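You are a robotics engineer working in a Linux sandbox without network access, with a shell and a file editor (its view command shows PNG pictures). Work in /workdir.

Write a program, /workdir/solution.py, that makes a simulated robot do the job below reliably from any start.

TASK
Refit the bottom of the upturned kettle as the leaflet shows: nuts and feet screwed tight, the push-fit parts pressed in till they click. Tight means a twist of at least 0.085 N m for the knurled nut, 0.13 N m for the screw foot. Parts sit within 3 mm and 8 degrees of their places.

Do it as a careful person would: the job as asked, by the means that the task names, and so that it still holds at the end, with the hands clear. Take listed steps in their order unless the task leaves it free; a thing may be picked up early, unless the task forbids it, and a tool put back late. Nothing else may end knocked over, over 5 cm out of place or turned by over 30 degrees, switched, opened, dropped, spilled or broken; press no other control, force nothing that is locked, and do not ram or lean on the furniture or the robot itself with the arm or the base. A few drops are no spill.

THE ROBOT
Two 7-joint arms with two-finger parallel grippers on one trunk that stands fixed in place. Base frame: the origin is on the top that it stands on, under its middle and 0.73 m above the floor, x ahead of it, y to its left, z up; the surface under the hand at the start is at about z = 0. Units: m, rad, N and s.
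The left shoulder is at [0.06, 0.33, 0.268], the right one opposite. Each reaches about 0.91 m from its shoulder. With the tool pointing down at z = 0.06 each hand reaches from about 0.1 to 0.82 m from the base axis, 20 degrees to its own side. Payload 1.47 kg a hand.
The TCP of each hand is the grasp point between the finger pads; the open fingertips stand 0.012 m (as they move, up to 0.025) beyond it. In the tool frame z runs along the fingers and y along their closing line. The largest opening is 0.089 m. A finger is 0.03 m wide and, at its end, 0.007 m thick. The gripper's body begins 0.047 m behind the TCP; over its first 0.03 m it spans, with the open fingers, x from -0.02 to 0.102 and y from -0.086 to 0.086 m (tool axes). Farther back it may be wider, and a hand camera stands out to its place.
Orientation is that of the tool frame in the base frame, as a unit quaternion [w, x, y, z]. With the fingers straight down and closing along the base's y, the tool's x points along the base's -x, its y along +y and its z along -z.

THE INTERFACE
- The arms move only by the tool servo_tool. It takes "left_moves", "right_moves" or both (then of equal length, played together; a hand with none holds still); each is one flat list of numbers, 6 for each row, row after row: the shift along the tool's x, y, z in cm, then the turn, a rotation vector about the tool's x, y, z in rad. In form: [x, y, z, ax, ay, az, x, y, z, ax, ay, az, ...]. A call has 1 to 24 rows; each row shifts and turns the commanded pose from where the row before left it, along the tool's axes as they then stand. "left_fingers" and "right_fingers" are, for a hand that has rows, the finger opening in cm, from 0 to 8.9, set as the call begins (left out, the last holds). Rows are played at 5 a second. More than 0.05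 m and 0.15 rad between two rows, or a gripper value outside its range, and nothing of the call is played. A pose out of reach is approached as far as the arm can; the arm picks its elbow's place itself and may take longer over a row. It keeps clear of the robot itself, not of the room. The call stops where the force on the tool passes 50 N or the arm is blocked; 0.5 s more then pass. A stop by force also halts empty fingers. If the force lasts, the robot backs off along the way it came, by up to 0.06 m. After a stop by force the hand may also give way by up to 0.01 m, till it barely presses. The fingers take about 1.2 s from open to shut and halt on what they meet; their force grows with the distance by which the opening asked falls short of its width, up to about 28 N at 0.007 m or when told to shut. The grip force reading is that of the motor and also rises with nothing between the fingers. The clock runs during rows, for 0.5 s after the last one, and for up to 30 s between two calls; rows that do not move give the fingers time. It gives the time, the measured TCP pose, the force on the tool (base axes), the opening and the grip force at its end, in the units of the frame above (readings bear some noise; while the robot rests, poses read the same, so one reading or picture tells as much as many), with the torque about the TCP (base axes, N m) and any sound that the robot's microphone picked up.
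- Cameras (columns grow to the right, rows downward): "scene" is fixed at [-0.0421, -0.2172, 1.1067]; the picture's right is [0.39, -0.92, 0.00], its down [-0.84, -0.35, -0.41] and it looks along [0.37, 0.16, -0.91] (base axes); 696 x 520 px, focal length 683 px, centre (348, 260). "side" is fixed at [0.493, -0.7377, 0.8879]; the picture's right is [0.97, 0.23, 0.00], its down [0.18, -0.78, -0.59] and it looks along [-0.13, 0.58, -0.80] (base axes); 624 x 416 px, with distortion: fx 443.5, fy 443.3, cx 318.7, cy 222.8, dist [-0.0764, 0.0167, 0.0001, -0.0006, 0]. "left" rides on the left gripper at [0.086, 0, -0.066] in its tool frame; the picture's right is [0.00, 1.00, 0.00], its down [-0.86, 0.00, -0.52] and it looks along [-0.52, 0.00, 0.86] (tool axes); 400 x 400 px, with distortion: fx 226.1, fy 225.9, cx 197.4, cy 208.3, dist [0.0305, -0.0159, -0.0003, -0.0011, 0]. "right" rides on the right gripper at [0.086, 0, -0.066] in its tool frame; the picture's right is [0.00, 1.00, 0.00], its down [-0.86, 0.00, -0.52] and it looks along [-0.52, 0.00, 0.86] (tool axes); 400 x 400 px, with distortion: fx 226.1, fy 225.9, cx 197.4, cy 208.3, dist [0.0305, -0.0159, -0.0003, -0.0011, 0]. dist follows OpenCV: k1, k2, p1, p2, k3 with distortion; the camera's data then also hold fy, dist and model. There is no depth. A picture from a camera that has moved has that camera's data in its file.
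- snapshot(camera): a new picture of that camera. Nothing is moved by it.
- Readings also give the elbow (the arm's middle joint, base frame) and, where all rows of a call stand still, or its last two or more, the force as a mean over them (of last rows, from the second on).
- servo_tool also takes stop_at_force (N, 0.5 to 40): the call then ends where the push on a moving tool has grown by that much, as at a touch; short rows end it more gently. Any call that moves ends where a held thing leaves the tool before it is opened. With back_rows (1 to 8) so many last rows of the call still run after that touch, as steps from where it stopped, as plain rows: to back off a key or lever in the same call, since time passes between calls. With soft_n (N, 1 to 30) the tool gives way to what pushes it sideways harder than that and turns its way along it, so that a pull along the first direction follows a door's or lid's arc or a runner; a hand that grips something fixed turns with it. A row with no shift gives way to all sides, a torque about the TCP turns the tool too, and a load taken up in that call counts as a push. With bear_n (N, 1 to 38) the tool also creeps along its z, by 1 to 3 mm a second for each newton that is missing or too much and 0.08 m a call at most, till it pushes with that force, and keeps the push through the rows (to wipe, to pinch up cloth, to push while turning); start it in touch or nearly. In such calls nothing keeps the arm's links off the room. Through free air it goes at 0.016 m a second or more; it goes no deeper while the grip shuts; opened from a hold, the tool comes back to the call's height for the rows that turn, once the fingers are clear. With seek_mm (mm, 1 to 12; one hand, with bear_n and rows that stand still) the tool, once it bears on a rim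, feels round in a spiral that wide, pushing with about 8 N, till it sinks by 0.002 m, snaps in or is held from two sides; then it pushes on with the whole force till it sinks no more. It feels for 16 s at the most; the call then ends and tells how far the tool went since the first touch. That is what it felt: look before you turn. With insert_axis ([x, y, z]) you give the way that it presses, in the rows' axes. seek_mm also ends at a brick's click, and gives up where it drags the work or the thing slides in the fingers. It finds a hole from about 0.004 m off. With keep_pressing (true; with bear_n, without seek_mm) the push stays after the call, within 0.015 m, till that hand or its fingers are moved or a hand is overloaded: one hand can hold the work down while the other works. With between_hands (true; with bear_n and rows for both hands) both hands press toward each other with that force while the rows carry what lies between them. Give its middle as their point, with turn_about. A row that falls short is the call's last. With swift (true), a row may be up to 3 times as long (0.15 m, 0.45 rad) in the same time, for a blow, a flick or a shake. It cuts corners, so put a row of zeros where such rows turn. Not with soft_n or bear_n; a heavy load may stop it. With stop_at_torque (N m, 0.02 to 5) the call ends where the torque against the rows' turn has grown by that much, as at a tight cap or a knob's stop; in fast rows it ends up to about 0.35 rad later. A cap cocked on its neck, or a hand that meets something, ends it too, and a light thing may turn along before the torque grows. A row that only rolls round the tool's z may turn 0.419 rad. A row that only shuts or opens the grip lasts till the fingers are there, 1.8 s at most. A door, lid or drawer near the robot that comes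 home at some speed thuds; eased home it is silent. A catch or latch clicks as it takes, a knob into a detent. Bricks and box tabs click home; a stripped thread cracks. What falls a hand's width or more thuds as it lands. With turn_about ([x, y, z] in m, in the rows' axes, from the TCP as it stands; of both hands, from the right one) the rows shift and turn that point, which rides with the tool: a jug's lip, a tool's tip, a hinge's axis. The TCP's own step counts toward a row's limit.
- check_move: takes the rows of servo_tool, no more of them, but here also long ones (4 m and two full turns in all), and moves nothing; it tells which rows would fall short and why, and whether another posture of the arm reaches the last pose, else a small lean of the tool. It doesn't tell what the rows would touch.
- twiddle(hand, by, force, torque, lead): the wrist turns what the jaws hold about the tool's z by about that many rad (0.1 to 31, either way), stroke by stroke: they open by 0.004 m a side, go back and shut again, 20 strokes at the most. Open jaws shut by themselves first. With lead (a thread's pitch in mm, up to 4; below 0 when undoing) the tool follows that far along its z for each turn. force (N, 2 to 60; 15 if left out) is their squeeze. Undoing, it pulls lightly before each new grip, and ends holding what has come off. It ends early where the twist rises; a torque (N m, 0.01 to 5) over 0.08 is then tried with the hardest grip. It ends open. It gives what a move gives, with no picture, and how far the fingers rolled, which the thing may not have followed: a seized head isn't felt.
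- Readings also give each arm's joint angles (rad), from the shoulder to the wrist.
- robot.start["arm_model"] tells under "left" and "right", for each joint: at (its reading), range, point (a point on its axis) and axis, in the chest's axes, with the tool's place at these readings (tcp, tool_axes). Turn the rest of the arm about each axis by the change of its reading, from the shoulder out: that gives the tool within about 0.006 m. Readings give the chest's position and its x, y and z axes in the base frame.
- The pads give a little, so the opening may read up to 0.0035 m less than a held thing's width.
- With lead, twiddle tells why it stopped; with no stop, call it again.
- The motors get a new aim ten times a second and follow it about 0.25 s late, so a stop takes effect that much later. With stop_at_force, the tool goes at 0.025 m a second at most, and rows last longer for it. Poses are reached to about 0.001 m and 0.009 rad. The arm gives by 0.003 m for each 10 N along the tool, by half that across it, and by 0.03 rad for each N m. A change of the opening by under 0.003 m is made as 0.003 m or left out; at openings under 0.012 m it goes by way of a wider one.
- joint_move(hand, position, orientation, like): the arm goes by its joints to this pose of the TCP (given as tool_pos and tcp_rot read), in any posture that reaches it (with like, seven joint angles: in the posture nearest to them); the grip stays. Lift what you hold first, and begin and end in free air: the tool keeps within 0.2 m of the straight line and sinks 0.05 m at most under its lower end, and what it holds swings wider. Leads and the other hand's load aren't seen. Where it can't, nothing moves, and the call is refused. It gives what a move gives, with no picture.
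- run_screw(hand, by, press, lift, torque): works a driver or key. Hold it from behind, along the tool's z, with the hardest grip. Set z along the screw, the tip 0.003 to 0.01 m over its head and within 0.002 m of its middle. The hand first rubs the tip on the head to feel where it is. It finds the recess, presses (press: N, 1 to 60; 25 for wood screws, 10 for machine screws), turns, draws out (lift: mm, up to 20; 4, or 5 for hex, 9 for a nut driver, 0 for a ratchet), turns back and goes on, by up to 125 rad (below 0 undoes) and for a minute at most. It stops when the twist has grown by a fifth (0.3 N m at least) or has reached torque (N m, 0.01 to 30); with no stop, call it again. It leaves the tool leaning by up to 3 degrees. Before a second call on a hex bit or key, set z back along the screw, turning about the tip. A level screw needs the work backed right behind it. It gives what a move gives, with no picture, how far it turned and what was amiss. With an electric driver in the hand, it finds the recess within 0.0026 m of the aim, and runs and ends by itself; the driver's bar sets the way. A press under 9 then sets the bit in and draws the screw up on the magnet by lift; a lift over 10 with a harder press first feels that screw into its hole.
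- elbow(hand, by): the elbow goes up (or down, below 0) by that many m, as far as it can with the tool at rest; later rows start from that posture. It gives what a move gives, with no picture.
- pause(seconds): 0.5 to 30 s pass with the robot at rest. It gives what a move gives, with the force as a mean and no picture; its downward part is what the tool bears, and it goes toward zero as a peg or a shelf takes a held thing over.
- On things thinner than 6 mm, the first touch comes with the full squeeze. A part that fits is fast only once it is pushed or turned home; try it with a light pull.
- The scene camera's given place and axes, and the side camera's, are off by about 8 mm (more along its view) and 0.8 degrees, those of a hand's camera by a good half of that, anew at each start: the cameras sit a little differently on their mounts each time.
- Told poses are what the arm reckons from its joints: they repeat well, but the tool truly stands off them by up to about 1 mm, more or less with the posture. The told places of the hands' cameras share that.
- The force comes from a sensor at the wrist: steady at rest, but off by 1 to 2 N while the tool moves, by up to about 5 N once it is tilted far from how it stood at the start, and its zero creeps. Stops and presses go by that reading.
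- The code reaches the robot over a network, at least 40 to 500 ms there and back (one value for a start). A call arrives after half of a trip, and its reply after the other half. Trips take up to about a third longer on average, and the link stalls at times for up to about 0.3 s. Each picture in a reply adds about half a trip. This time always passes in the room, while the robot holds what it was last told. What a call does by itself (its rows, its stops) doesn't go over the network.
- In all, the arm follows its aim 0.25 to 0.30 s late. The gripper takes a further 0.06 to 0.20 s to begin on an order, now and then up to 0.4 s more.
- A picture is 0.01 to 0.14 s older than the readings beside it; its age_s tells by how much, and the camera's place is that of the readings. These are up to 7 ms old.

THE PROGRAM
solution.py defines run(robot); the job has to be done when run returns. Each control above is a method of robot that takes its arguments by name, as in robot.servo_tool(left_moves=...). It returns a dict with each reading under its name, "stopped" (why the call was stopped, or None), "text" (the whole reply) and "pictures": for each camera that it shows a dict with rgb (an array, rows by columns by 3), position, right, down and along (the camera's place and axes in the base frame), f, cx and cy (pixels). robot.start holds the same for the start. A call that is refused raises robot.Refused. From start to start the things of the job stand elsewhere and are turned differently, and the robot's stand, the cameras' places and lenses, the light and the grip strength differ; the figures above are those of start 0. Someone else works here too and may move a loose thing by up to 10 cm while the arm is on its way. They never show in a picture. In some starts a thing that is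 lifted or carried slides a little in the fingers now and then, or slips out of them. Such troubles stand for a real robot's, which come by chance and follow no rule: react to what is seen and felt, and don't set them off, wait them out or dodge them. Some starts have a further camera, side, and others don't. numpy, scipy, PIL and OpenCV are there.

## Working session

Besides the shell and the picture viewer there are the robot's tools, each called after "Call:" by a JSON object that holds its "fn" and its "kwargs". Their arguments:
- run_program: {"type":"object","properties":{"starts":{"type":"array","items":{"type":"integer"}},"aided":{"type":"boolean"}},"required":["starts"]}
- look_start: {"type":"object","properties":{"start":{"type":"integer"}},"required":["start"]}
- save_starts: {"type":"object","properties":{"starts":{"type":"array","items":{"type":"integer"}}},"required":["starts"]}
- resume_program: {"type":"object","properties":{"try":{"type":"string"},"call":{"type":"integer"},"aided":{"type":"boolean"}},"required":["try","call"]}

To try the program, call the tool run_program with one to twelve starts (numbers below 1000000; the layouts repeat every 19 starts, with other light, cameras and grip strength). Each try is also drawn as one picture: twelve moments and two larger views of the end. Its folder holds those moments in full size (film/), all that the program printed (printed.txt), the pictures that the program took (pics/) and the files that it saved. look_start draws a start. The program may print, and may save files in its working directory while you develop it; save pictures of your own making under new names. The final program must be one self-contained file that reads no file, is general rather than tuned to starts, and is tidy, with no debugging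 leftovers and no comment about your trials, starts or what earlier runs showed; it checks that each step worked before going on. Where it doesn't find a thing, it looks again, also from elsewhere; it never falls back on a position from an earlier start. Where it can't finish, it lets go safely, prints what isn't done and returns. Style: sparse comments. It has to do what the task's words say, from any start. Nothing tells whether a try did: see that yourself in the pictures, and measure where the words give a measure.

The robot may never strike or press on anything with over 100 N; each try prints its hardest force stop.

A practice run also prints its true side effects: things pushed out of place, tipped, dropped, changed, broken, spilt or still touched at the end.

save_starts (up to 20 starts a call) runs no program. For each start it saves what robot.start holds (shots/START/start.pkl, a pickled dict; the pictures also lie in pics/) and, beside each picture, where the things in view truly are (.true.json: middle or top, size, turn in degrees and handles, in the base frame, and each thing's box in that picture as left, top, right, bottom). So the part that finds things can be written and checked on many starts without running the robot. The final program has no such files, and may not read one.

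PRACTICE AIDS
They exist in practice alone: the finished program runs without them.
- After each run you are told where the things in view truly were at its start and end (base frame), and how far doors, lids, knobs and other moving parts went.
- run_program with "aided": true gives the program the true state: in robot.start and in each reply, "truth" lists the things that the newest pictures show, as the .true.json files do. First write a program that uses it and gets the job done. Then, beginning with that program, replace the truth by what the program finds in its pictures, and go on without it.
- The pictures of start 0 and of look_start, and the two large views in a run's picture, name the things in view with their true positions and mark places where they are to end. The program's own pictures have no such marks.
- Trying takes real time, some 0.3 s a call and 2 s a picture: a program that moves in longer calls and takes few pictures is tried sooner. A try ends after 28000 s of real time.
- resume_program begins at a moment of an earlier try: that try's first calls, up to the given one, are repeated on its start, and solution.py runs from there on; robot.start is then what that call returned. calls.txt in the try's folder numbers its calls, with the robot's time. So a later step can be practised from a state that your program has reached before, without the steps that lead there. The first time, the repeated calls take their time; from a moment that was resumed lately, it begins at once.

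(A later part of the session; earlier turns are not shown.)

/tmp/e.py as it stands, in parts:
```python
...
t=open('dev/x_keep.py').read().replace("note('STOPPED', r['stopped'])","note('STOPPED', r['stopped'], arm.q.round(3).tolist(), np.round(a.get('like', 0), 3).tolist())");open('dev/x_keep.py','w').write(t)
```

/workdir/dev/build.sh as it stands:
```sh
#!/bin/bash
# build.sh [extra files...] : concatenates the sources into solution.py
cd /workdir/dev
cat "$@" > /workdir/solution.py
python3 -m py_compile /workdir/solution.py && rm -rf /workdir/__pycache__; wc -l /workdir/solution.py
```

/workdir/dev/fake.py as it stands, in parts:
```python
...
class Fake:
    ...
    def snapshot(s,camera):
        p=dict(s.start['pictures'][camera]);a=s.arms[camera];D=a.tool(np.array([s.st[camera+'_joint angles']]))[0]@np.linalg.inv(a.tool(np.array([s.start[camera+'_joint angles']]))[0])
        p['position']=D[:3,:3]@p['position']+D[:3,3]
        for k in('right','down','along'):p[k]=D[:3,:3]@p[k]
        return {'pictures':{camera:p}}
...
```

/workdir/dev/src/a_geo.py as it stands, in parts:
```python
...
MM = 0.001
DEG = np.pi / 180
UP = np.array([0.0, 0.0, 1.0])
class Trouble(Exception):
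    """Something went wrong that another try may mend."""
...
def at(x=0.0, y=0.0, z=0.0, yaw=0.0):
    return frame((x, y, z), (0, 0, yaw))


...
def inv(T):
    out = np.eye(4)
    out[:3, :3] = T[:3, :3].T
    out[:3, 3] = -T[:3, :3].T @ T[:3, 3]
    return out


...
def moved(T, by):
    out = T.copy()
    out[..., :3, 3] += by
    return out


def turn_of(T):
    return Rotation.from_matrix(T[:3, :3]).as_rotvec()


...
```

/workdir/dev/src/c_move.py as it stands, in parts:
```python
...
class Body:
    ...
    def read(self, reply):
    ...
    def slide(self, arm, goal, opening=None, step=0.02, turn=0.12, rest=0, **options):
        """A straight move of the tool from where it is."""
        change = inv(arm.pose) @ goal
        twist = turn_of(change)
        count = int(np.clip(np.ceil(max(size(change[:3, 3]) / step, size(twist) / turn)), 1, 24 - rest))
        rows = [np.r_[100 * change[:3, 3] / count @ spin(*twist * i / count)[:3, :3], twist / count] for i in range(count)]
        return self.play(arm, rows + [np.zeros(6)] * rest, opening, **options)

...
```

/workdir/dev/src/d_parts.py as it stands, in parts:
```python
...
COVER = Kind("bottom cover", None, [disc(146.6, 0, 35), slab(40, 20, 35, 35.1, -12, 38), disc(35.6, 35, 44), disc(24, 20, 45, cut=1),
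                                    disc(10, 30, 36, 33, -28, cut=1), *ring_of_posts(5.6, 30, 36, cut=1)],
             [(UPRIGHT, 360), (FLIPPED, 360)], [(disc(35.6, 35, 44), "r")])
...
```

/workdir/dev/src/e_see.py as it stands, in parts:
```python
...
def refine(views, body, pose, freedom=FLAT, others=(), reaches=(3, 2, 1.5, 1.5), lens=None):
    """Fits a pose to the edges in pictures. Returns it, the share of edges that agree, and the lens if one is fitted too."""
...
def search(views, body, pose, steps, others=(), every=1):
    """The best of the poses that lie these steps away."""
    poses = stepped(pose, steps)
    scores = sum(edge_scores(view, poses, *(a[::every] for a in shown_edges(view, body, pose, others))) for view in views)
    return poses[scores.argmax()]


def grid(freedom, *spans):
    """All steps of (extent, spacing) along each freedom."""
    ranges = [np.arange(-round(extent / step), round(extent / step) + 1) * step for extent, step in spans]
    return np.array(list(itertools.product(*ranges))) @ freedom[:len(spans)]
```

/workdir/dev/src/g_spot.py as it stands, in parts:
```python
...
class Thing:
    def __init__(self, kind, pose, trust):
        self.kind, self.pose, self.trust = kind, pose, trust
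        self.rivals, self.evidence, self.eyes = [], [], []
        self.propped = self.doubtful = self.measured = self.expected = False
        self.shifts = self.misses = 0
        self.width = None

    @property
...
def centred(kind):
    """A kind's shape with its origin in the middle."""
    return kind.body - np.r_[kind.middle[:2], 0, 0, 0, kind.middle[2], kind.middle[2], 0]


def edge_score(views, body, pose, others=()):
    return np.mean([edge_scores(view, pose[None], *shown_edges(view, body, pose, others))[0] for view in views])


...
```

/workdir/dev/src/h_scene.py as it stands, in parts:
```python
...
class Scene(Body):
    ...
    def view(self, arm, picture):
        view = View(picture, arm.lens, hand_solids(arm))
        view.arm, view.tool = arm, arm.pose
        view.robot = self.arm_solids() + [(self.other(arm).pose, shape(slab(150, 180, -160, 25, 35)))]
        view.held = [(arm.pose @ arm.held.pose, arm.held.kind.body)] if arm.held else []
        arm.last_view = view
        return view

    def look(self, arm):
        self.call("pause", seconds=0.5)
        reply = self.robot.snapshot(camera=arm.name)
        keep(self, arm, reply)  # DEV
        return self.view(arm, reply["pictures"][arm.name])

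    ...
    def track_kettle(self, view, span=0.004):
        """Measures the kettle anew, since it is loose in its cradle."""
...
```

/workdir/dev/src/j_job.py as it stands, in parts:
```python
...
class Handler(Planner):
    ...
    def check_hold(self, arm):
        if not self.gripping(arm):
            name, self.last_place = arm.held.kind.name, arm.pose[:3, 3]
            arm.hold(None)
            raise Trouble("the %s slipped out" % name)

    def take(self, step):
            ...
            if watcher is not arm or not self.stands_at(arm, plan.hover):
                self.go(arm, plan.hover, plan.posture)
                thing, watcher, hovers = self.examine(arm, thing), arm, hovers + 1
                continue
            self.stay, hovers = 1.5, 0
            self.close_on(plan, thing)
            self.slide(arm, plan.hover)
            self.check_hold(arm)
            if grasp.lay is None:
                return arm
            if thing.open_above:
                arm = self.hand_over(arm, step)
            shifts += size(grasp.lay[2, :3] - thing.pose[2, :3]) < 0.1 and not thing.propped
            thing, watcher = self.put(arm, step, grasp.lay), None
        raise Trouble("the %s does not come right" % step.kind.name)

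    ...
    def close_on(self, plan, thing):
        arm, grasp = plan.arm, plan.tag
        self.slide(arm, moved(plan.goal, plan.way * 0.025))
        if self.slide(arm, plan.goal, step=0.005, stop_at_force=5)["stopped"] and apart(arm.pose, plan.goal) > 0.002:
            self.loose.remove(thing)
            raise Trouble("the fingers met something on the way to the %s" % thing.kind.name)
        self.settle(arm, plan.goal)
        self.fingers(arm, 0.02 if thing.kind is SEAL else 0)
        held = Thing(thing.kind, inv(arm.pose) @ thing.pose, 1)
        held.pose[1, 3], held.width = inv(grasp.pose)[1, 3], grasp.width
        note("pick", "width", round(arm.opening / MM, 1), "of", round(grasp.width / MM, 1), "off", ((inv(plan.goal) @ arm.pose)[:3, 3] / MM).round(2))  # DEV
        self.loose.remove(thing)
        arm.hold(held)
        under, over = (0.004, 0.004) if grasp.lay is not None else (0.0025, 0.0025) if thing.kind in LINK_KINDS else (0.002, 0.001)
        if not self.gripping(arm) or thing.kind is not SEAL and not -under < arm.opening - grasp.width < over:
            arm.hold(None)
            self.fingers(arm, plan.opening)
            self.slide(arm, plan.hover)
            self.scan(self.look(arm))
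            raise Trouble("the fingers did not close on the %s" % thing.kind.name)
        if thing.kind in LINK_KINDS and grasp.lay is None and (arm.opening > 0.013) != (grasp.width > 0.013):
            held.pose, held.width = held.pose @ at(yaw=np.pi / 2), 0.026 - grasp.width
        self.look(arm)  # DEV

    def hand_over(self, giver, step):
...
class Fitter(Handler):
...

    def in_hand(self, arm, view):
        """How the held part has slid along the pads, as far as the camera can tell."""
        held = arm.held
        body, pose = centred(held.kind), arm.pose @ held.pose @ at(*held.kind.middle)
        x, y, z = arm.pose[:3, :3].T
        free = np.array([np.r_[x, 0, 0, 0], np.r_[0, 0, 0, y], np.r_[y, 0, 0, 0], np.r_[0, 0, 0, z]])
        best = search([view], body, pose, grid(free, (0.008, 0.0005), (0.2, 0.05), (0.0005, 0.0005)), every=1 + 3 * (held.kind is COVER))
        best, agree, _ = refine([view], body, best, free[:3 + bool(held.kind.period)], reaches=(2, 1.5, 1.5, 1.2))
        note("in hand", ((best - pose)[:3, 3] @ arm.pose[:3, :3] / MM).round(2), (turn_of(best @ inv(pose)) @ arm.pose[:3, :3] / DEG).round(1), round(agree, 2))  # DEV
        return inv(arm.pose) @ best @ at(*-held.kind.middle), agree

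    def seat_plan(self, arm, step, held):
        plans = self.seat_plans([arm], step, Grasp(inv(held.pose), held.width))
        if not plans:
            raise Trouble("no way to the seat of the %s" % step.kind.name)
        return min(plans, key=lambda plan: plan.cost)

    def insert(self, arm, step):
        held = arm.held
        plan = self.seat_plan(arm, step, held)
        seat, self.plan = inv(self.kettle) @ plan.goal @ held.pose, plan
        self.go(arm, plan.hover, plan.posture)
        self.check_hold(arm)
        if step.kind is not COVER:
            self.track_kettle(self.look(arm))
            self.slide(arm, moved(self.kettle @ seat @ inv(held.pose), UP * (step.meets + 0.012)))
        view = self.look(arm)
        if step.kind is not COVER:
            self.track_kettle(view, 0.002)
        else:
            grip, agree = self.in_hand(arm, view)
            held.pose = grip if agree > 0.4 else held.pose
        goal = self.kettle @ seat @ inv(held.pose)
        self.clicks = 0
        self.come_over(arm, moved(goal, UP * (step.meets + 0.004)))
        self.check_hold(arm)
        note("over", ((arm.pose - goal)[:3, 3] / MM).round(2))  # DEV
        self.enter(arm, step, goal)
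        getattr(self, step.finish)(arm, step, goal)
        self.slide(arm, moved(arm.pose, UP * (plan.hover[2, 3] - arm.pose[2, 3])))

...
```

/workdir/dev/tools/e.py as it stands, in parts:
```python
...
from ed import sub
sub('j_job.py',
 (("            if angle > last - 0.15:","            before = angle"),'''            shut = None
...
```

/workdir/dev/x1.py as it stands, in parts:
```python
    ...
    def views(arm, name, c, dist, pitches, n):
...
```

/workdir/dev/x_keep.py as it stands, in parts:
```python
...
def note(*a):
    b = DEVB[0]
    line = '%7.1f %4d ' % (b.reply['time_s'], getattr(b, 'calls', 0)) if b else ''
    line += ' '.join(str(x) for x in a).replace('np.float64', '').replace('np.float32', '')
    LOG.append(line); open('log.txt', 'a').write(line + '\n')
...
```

```bash
cd /workdir && python3 - <<'E'
import sys
sys.path.insert(0,'dev'); from ed import sub
s=open('dev/src/j_job.py').read()
i=s.index('    def in_hand(self'); j=s.index('    def seat_plan(')
a=s.index('        if step.kind is not COVER:\n            self.track_kettle(self.look(arm))'); b=s.index('        goal = self.kettle @ seat @ inv(held.pose)\n        self.clicks')
sub('j_job.py',
(s[i:j],'''    def check_slide(self, arm, step, views):
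        """Allows for how far the held part has slid down the pads since it was gripped."""
        held, body = arm.held, arm.held.kind.body
        slid = max(np.arange(-1.5, 8.1, 0.25) * MM, key=lambda z: sum(edge_score([view], body, view.tool @ at(z=z) @ held.shown) for view in views))
        note("slid", round(slid / MM, 2), ((held.shown - held.pose)[:2, 3] / MM).round(2))  # DEV
        if held.kind is COVER:
            free = np.vstack([np.eye(6)[:3], np.c_[np.zeros((2, 3)), arm.pose[:3, 1:3].T]])
            guess = arm.pose @ at(z=max(slid, 0)) @ held.shown @ at(*COVER.middle)
            pose, agree, _ = refine(views, centred(COVER), guess, free, reaches=(2, 1.5, 1.5, 1.2))
            note("in hand", ((pose - guess)[:3, 3] @ arm.pose[:3, :3] / MM).round(2), (turn_of(pose @ inv(guess)) @ arm.pose[:3, :3] / DEG).round(1), round(agree, 2))  # DEV
            held.pose = inv(arm.pose) @ (pose if agree > 0.4 else guess) @ at(*-COVER.middle)
        elif slid > 0.0014:
            held.pose = at(z=slid - 0.0006) @ held.pose
        if slid > 0.003 and step.finish == "lay":
            raise Trouble("the %s has slid in the fingers" % step.kind.name)

'''),
(s[a:b],'''        views = [self.look(arm)]
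        if step.kind is not COVER:
            self.track_kettle(views[0])
            self.slide(arm, moved(self.kettle @ seat @ inv(held.pose), UP * (step.meets + 0.012)))
            views.append(self.look(arm))
            self.track_kettle(views[1], 0.002)
            self.check_hold(arm)
        self.check_slide(arm, step, views)
'''),
('''        self.look(arm)  # DEV
''','''        if grasp.lay is None:
            steps = grid(np.c_[arm.pose[:3, :2].T, np.zeros((2, 3))], (0.002, 0.00025), (0.0015, 0.00025))
            held.shown = inv(arm.pose) @ search([self.look(arm)], held.kind.body, arm.pose @ held.pose, steps)
        else:  # DEV
            self.look(arm)  # DEV
'''))
sub('g_spot.py',('        self.width = None\n','        self.width = self.shown = None\n'))
E
sed -n 72,100p dev/src/j_job.py | cut -c1-170; cat > solution.py <<'E'
def run(robot):
    print(robot.start['text'][:300])
    r = robot.snapshot(camera='scene')
    for h in 'left', 'right', 'scene':
        print([t for t in robot.snapshot(camera=h)['truth'] if 'pilot' in t['name']])
E
```

```text
        arm, grasp = plan.arm, plan.tag
        self.slide(arm, moved(plan.goal, plan.way * 0.025))
        if self.slide(arm, plan.goal, step=0.005, stop_at_force=5)["stopped"] and apart(arm.pose, plan.goal) > 0.002:
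            self.loose.remove(thing)
            raise Trouble("the fingers met something on the way to the %s" % thing.kind.name)
        self.settle(arm, plan.goal)
        self.fingers(arm, 0.02 if thing.kind is SEAL else 0)
        held = Thing(thing.kind, inv(arm.pose) @ thing.pose, 1)
        held.pose[1, 3], held.width = inv(grasp.pose)[1, 3], grasp.width
        note("pick", "width", round(arm.opening / MM, 1), "of", round(grasp.width / MM, 1), "off", ((inv(plan.goal) @ arm.pose)[:3, 3] / MM).round(2))  # DEV
        self.loose.remove(thing)
        arm.hold(held)
        under, over = (0.004, 0.004) if grasp.lay is not None else (0.0025, 0.0025) if thing.kind in LINK_KINDS else (0.002, 0.001)
        if not self.gripping(arm) or thing.kind is not SEAL and not -under < arm.opening - grasp.width < over:
            arm.hold(None)
            self.fingers(arm, plan.opening)
            self.slide(arm, plan.hover)
            self.scan(self.look(arm))
            raise Trouble("the fingers did not close on the %s" % thing.kind.name)
        if thing.kind in LINK_KINDS and grasp.lay is None and (arm.opening > 0.013) != (grasp.width > 0.013):
            held.pose, held.width = held.pose @ at(yaw=np.pi / 2), 0.026 - grasp.width
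        if grasp.lay is None:
            steps = grid(np.c_[arm.pose[:3, :2].T, np.zeros((2, 3))], (0.002, 0.00025), (0.0015, 0.00025))
            held.shown = inv(arm.pose) @ search([self.look(arm)], held.kind.body, arm.pose @ held.pose, steps)
        else:  # DEV
            self.look(arm)  # DEV

    def hand_over(self, giver, step):
        """Turns the upturned cover towards the other hand, which takes it by its boss."""
```

Call:
{"fn": "resume_program", "kwargs": {"try": "059_start144", "call": 405, "aided": true}}

```text
start 144: the program ran to its end; ended at 787 s after 4 calls; force stops 1, the hardest at 50 N; side effects: none; picture: runs/062_start144/film.png
truly, at the start (base frame, m): thermal cut-out middle [0.492, 0.116, 0.007], turned -2.0 degrees; kettle control middle [0.539, 0.137, 0.015], turned -179.0 degrees; ceramic spacer middle [0.483, 0.315, 0.007], turned -151.0 degrees; ceramic spacer middle [0.27, -0.055, 0.007], turned 13.0 degrees; steam pipe middle [0.498, 0.055, 0.013], turned 0.0 degrees; coupler seal middle [0.304, -0.19, 0.006], turned 63.0 degrees; bottom cover middle [0.629, -0.313, 0.022], turned -117.0 degrees; knurled nut middle [0.326, 0.155, 0.006], turned 31.0 degrees; knurled nut middle [0.503, 0.257, 0.006], turned -43.0 degrees; red link middle [0.597, -0.049, 0.006], turned -156.0 degrees; blue link middle [0.312, 0.031, 0.006], turned -128.0 degrees; pilot light middle [0.393, 0.378, 0.006], turned 129.0 degrees; switch arm middle [0.415, -0.242, 0.005], turned 15.0 degrees; switch paddle middle [0.237, 0.029, 0.006], turned 86.0 degrees; screw foot middle [0.26, -0.101, 0.007], turned 85.0 degrees; screw foot middle [0.329, -0.367, 0.007], turned 62.0 degrees
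truly, at the end (base frame, m): thermal cut-out middle [0.454, -0.07, 0.161], turned 0.0 degrees; kettle control middle [0.539, 0.137, 0.015], turned -179.0 degrees; ceramic spacer middle [0.419, -0.071, 0.161], turned 127.0 degrees; ceramic spacer middle [0.488, -0.069, 0.161], turned -1.0 degrees; steam pipe middle [0.433, -0.101, 0.167], turned 13.0 degrees; coupler seal middle [0.304, -0.19, 0.006], turned 63.0 degrees; bottom cover middle [0.629, -0.313, 0.022], turned -117.0 degrees; knurled nut middle [0.326, 0.155, 0.006], turned 31.0 degrees; knurled nut middle [0.503, 0.257, 0.006], turned -43.0 degrees; red link middle [0.438, -0.04, 0.166], turned -88.0 degrees; blue link middle [0.468, -0.04, 0.166], turned -88.0 degrees; pilot light middle [0.475, -0.1, 0.167], turned -6.0 degrees; switch arm middle [0.415, -0.242, 0.005], turned 15.0 degrees; switch paddle middle [0.237, 0.029, 0.006], turned 86.0 degrees; screw foot middle [0.26, -0.101, 0.007], turned 85.0 degrees; screw foot middle [0.329, -0.367, 0.007], turned 62.0 degrees
time_s: 783.7
left_tool_pos: [0.4773, -0.1007, 0.2517]
left_tcp_rot: [0.009, 0.97, -0.244, 0.011]
left_ft_force: [0.0, 0.1, 0.1]
left_mean force: [0.03, 0.29, 0.17]
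left_torque: [0.0, -0.01, -0.01]
left_gripper_width: 0.0175
left_gripper_force: 0.1
left_joint angles: [0.757, 0.415, 0.056, 1.431, -0.
[{'name': 'pilot light', 'centre': [0.475, -0.1, 0.167], 'size': [0.012, 0.012, 0.024], 'yaw': -6.0, 'tilt': 2, 'foot_top_z': [0.154, 0.179]}]
[{'name': 'pilot light', 'centre': [0.475, -0.1, 0.167], 'size': [0.012, 0.012, 0.024], 'yaw': -6.0, 'tilt': 2, 'foot_top_z': [0.154, 0.179]}]
[{'name': 'pilot light', 'centre': [0.475, -0.1, 0.167], 'size': [0.012, 0.012, 0.024], 'yaw': -6.0, 'tilt': 2, 'foot_top_z': [0.154, 0.179]}]
```

Call:
{"fn": "resume_program", "kwargs": {"try": "059_start144", "call": 381, "aided": true}}

```text
start 144: the program ran to its end; ended at 735 s after 4 calls; force stops 0; side effects: kb neon is still touched; picture: runs/063_start144/film.png
truly, at the start (base frame, m): thermal cut-out middle [0.492, 0.116, 0.007], turned -2.0 degrees; kettle control middle [0.539, 0.137, 0.015], turned -179.0 degrees; ceramic spacer middle [0.483, 0.315, 0.007], turned -151.0 degrees; ceramic spacer middle [0.27, -0.055, 0.007], turned 13.0 degrees; steam pipe middle [0.498, 0.055, 0.013], turned 0.0 degrees; coupler seal middle [0.304, -0.19, 0.006], turned 63.0 degrees; bottom cover middle [0.629, -0.313, 0.022], turned -117.0 degrees; knurled nut middle [0.326, 0.155, 0.006], turned 31.0 degrees; knurled nut middle [0.503, 0.257, 0.006], turned -43.0 degrees; red link middle [0.597, -0.049, 0.006], turned -156.0 degrees; blue link middle [0.312, 0.031, 0.006], turned -128.0 degrees; pilot light middle [0.393, 0.378, 0.006], turned 129.0 degrees; switch arm middle [0.415, -0.242, 0.005], turned 15.0 degrees; switch paddle middle [0.237, 0.029, 0.006], turned 86.0 degrees; screw foot middle [0.26,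 -0.101, 0.007], turned 85.0 degrees; screw foot middle [0.329, -0.367, 0.007], turned 62.0 degrees
truly, at the end (base frame, m): thermal cut-out middle [0.455, -0.07, 0.161], turned -1.0 degrees; kettle control middle [0.539, 0.137, 0.015], turned -179.0 degrees; ceramic spacer middle [0.419, -0.071, 0.161], turned 126.0 degrees; ceramic spacer middle [0.489, -0.07, 0.161], turned -2.0 degrees; steam pipe middle [0.434, -0.102, 0.167], turned 12.0 degrees; coupler seal middle [0.304, -0.19, 0.006], turned 63.0 degrees; bottom cover middle [0.629, -0.313, 0.022], turned -117.0 degrees; knurled nut middle [0.326, 0.155, 0.006], turned 31.0 degrees; knurled nut middle [0.503, 0.257, 0.006], turned -43.0 degrees; red link middle [0.439, -0.041, 0.166], turned -89.0 degrees; blue link middle [0.469, -0.04, 0.166], turned -89.0 degrees; pilot light middle [0.474, -0.101, 0.176], turned -6.0 degrees; switch arm middle [0.415, -0.242, 0.005], turned 15.0 degrees; switch paddle middle [0.237, 0.029, 0.006], turned 86.0 degrees; screw foot middle [0.26, -0.101, 0.007], turned 85.0 degrees; screw foot middle [0.329, -0.367, 0.007], turned 62.0 degrees
time_s: 732.2
left_tool_pos: [0.4758, -0.1011, 0.2016]
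left_tcp_rot: [0.001, 0.97, -0.243, -0.001]
left_ft_force: [-0.2, 0.1, 0.3]
left_mean force: [-0.08, 0.33, 0.22]
left_torque: [0.0, -0.04, -0.03]
left_gripper_width: 0.012
left_gripper_force: 28.1
left_joint angles: [0.794, 0.461, 0.012, 1.501, 
[{'name': 'pilot light', 'centre': [0.474, -0.101, 0.176], 'size': [0.012, 0.012, 0.024], 'yaw': -6.0, 'tilt': 1, 'foot_top_z': [0.164, 0.189]}]
[{'name': 'pilot light', 'centre': [0.474, -0.101, 0.176], 'size': [0.012, 0.012, 0.024], 'yaw': -6.0, 'tilt': 1, 'foot_top_z': [0.164, 0.189]}]
[{'name': 'pilot light', 'centre': [0.474, -0.101, 0.176], 'size': [0.012, 0.012, 0.024], 'yaw': -6.0, 'tilt': 1, 'foot_top_z': [0.164, 0.189]}]
```

```bash
cd /workdir && cat > solution.py <<'E'
def run(robot):
    s = robot.start
    print({k: s.get(k) for k in ('stopped', 'heard', 'left_tool_pos', 'left_ft_force', 'left_torque', 'left_gripper_width', 'left_gripper_force')})
    print([t for t in robot.snapshot(camera='left')['truth'] if 'pilot' in t['name']])
E
```

```text
(no output)
```

Call:
{"fn": "resume_program", "kwargs": {"try": "059_start144", "call": 402, "aided": true}}

```text
start 144: the program ran to its end; ended at 779 s after 1 calls; force stops 0; side effects: kb neon is still touched; kb body is still touched; picture: runs/064_start144/film.png
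truly, at the start (base frame, m): thermal cut-out middle [0.492, 0.116, 0.007], turned -2.0 degrees; kettle control middle [0.539, 0.137, 0.015], turned -179.0 degrees; ceramic spacer middle [0.483, 0.315, 0.007], turned -151.0 degrees; ceramic spacer middle [0.27, -0.055, 0.007], turned 13.0 degrees; steam pipe middle [0.498, 0.055, 0.013], turned 0.0 degrees; coupler seal middle [0.304, -0.19, 0.006], turned 63.0 degrees; bottom cover middle [0.629, -0.313, 0.022], turned -117.0 degrees; knurled nut middle [0.326, 0.155, 0.006], turned 31.0 degrees; knurled nut middle [0.503, 0.257, 0.006], turned -43.0 degrees; red link middle [0.597, -0.049, 0.006], turned -156.0 degrees; blue link middle [0.312, 0.031, 0.006], turned -128.0 degrees; pilot light middle [0.393, 0.378, 0.006], turned 129.0 degrees; switch arm middle [0.415, -0.242, 0.005], turned 15.0 degrees; switch paddle middle [0.237, 0.029, 0.006], turned 86.0 degrees; screw foot middle [0.26, -0.101, 0.007], turned 85.0 degrees; screw foot middle [0.329, -0.367, 0.007], turned 62.0 degrees
truly, at the end (base frame, m): thermal cut-out middle [0.454, -0.07, 0.16], turned 0.0 degrees; kettle control middle [0.539, 0.137, 0.015], turned -179.0 degrees; ceramic spacer middle [0.419, -0.071, 0.161], turned 127.0 degrees; ceramic spacer middle [0.488, -0.069, 0.161], turned -1.0 degrees; steam pipe middle [0.433, -0.101, 0.167], turned 12.0 degrees; coupler seal middle [0.304, -0.19, 0.006], turned 63.0 degrees; bottom cover middle [0.629, -0.313, 0.022], turned -117.0 degrees; knurled nut middle [0.326, 0.155, 0.006], turned 31.0 degrees; knurled nut middle [0.503, 0.257, 0.006], turned -43.0 degrees; red link middle [0.438, -0.04, 0.166], turned -88.0 degrees; blue link middle [0.468, -0.04, 0.166], turned -88.0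 degrees; pilot light middle [0.476, -0.1, 0.166], turned -6.0 degrees; switch arm middle [0.415, -0.242, 0.005], turned 15.0 degrees; switch paddle middle [0.237, 0.029, 0.006], turned 86.0 degrees; screw foot middle [0.26, -0.101, 0.007], turned 85.0 degrees; screw foot middle [0.329, -0.367, 0.007], turned 62.0 degrees
{'stopped': None, 'heard': None, 'left_tool_pos': [0.4772, -0.1007, 0.1874], 'left_ft_force': [-1.9, 1.3, 25.0], 'left_torque': [0.0, -0.02, 0.05], 'left_gripper_width': 0.012, 'left_gripper_force': 27.4}
[{'name': 'pilot light', 'centre': [0.476, -0.1, 0.166], 'size': [0.012, 0.012, 0.024], 'yaw': -6.0, 'tilt': 1, 'foot_top_z': [0.154, 0.178]}]
```

```bash
cd /workdir && sed -n 396,407p runs/059_start144/calls.txt; cat runs/064_start144/calls.txt | tail -3; sed -i "s/('stopped',/('time_s', 'stopped',/" solution.py
```

```text
396 770.5 s servo_tool
397 772.4 s servo_tool
398 773.6 s servo_tool
399 774.8 s servo_tool
400 776.0 s servo_tool
401 777.3 s servo_tool
402 778.8 s servo_tool
403 780.4 s servo_tool
404 782.2 s servo_tool
405 783.7 s pause
406 784.2 s snapshot
407 786.9 s servo_tool
401 777.2 s servo_tool
402 778.5 s servo_tool
403 779.0 s snapshot
```

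Call:
{"fn": "resume_program", "kwargs": {"try": "059_start144", "call": 403, "aided": true}}

```text
start 144: the program ran to its end; ended at 782 s after 1 calls; force stops 0; side effects: kb body is still touched; picture: runs/065_start144/film.png
truly, at the start (base frame, m): thermal cut-out middle [0.492, 0.116, 0.007], turned -2.0 degrees; kettle control middle [0.539, 0.137, 0.015], turned -179.0 degrees; ceramic spacer middle [0.483, 0.315, 0.007], turned -151.0 degrees; ceramic spacer middle [0.27, -0.055, 0.007], turned 13.0 degrees; steam pipe middle [0.498, 0.055, 0.013], turned 0.0 degrees; coupler seal middle [0.304, -0.19, 0.006], turned 63.0 degrees; bottom cover middle [0.629, -0.313, 0.022], turned -117.0 degrees; knurled nut middle [0.326, 0.155, 0.006], turned 31.0 degrees; knurled nut middle [0.503, 0.257, 0.006], turned -43.0 degrees; red link middle [0.597, -0.049, 0.006], turned -156.0 degrees; blue link middle [0.312, 0.031, 0.006], turned -128.0 degrees; pilot light middle [0.393, 0.378, 0.006], turned 129.0 degrees; switch arm middle [0.415, -0.242, 0.005], turned 15.0 degrees; switch paddle middle [0.237, 0.029, 0.006], turned 86.0 degrees; screw foot middle [0.26, -0.101, 0.007], turned 85.0 degrees; screw foot middle [0.329, -0.367, 0.007], turned 62.0 degrees
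truly, at the end (base frame, m): thermal cut-out middle [0.454, -0.069, 0.16], turned 0.0 degrees; kettle control middle [0.539, 0.137, 0.015], turned -179.0 degrees; ceramic spacer middle [0.419, -0.07, 0.161], turned 127.0 degrees; ceramic spacer middle [0.488, -0.069, 0.161], turned -1.0 degrees; steam pipe middle [0.433, -0.101, 0.167], turned 12.0 degrees; coupler seal middle [0.304, -0.19, 0.006], turned 63.0 degrees; bottom cover middle [0.629, -0.313, 0.022], turned -117.0 degrees; knurled nut middle [0.326, 0.155, 0.006], turned 31.0 degrees; knurled nut middle [0.503, 0.257, 0.006], turned -43.0 degrees; red link middle [0.438, -0.04, 0.166], turned -88.0 degrees; blue link middle [0.468, -0.039, 0.166], turned -88.0 degrees; pilot light middle [0.475, -0.1, 0.166], turned -6.0 degrees; switch arm middle [0.415, -0.242, 0.005], turned 15.0 degrees; switch paddle middle [0.237, 0.029, 0.006], turned 86.0 degrees; screw foot middle [0.26, -0.101, 0.007], turned 85.0 degrees; screw foot middle [0.329, -0.367, 0.007], turned 62.0 degrees
{'time_s': 781.1, 'stopped': None, 'heard': None, 'left_tool_pos': [0.4768, -0.1002, 0.1876], 'left_ft_force': [0.2, 0.8, 1.3], 'left_torque': [-0.02, -0.01, -0.01], 'left_gripper_width': 0.0175, 'left_gripper_force': 0.1}
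[{'name': 'pilot light', 'centre': [0.475, -0.1, 0.166], 'size': [0.012, 0.012, 0.024], 'yaw': -6.0, 'tilt': 1, 'foot_top_z': [0.154, 0.178]}]
```

```bash
cd /workdir && cat dev/b.sh dev/final.sh && ls dev/src && wc -l dev/src/* && dev/b.sh && rm -rf __pycache__ && wc -l solution.py
```

```text
#!/bin/bash
cd /workdir/dev; ./build.sh src/*.py x_keep.py "$@"
#!/bin/bash
cd /workdir/dev; ./build.sh src/*.py; sed -i '/# DEV/d' ../solution.py; python3 -m py_compile ../solution.py; wc -l ../solution.py
a_geo.py
b_arm.py
c_move.py
d_parts.py
e_see.py
f_find.py
g_spot.py
h_scene.py
i_grasp.py
j_job.py
   131 dev/src/a_geo.py
   123 dev/src/b_arm.py
   210 dev/src/c_move.py
   120 dev/src/d_parts.py
   253 dev/src/e_see.py
   185 dev/src/f_find.py
   269 dev/src/g_spot.py
   350 dev/src/h_scene.py
   235 dev/src/i_grasp.py
   600 dev/src/j_job.py
  2476 total
2505 /workdir/solution.py
2505 solution.py
```

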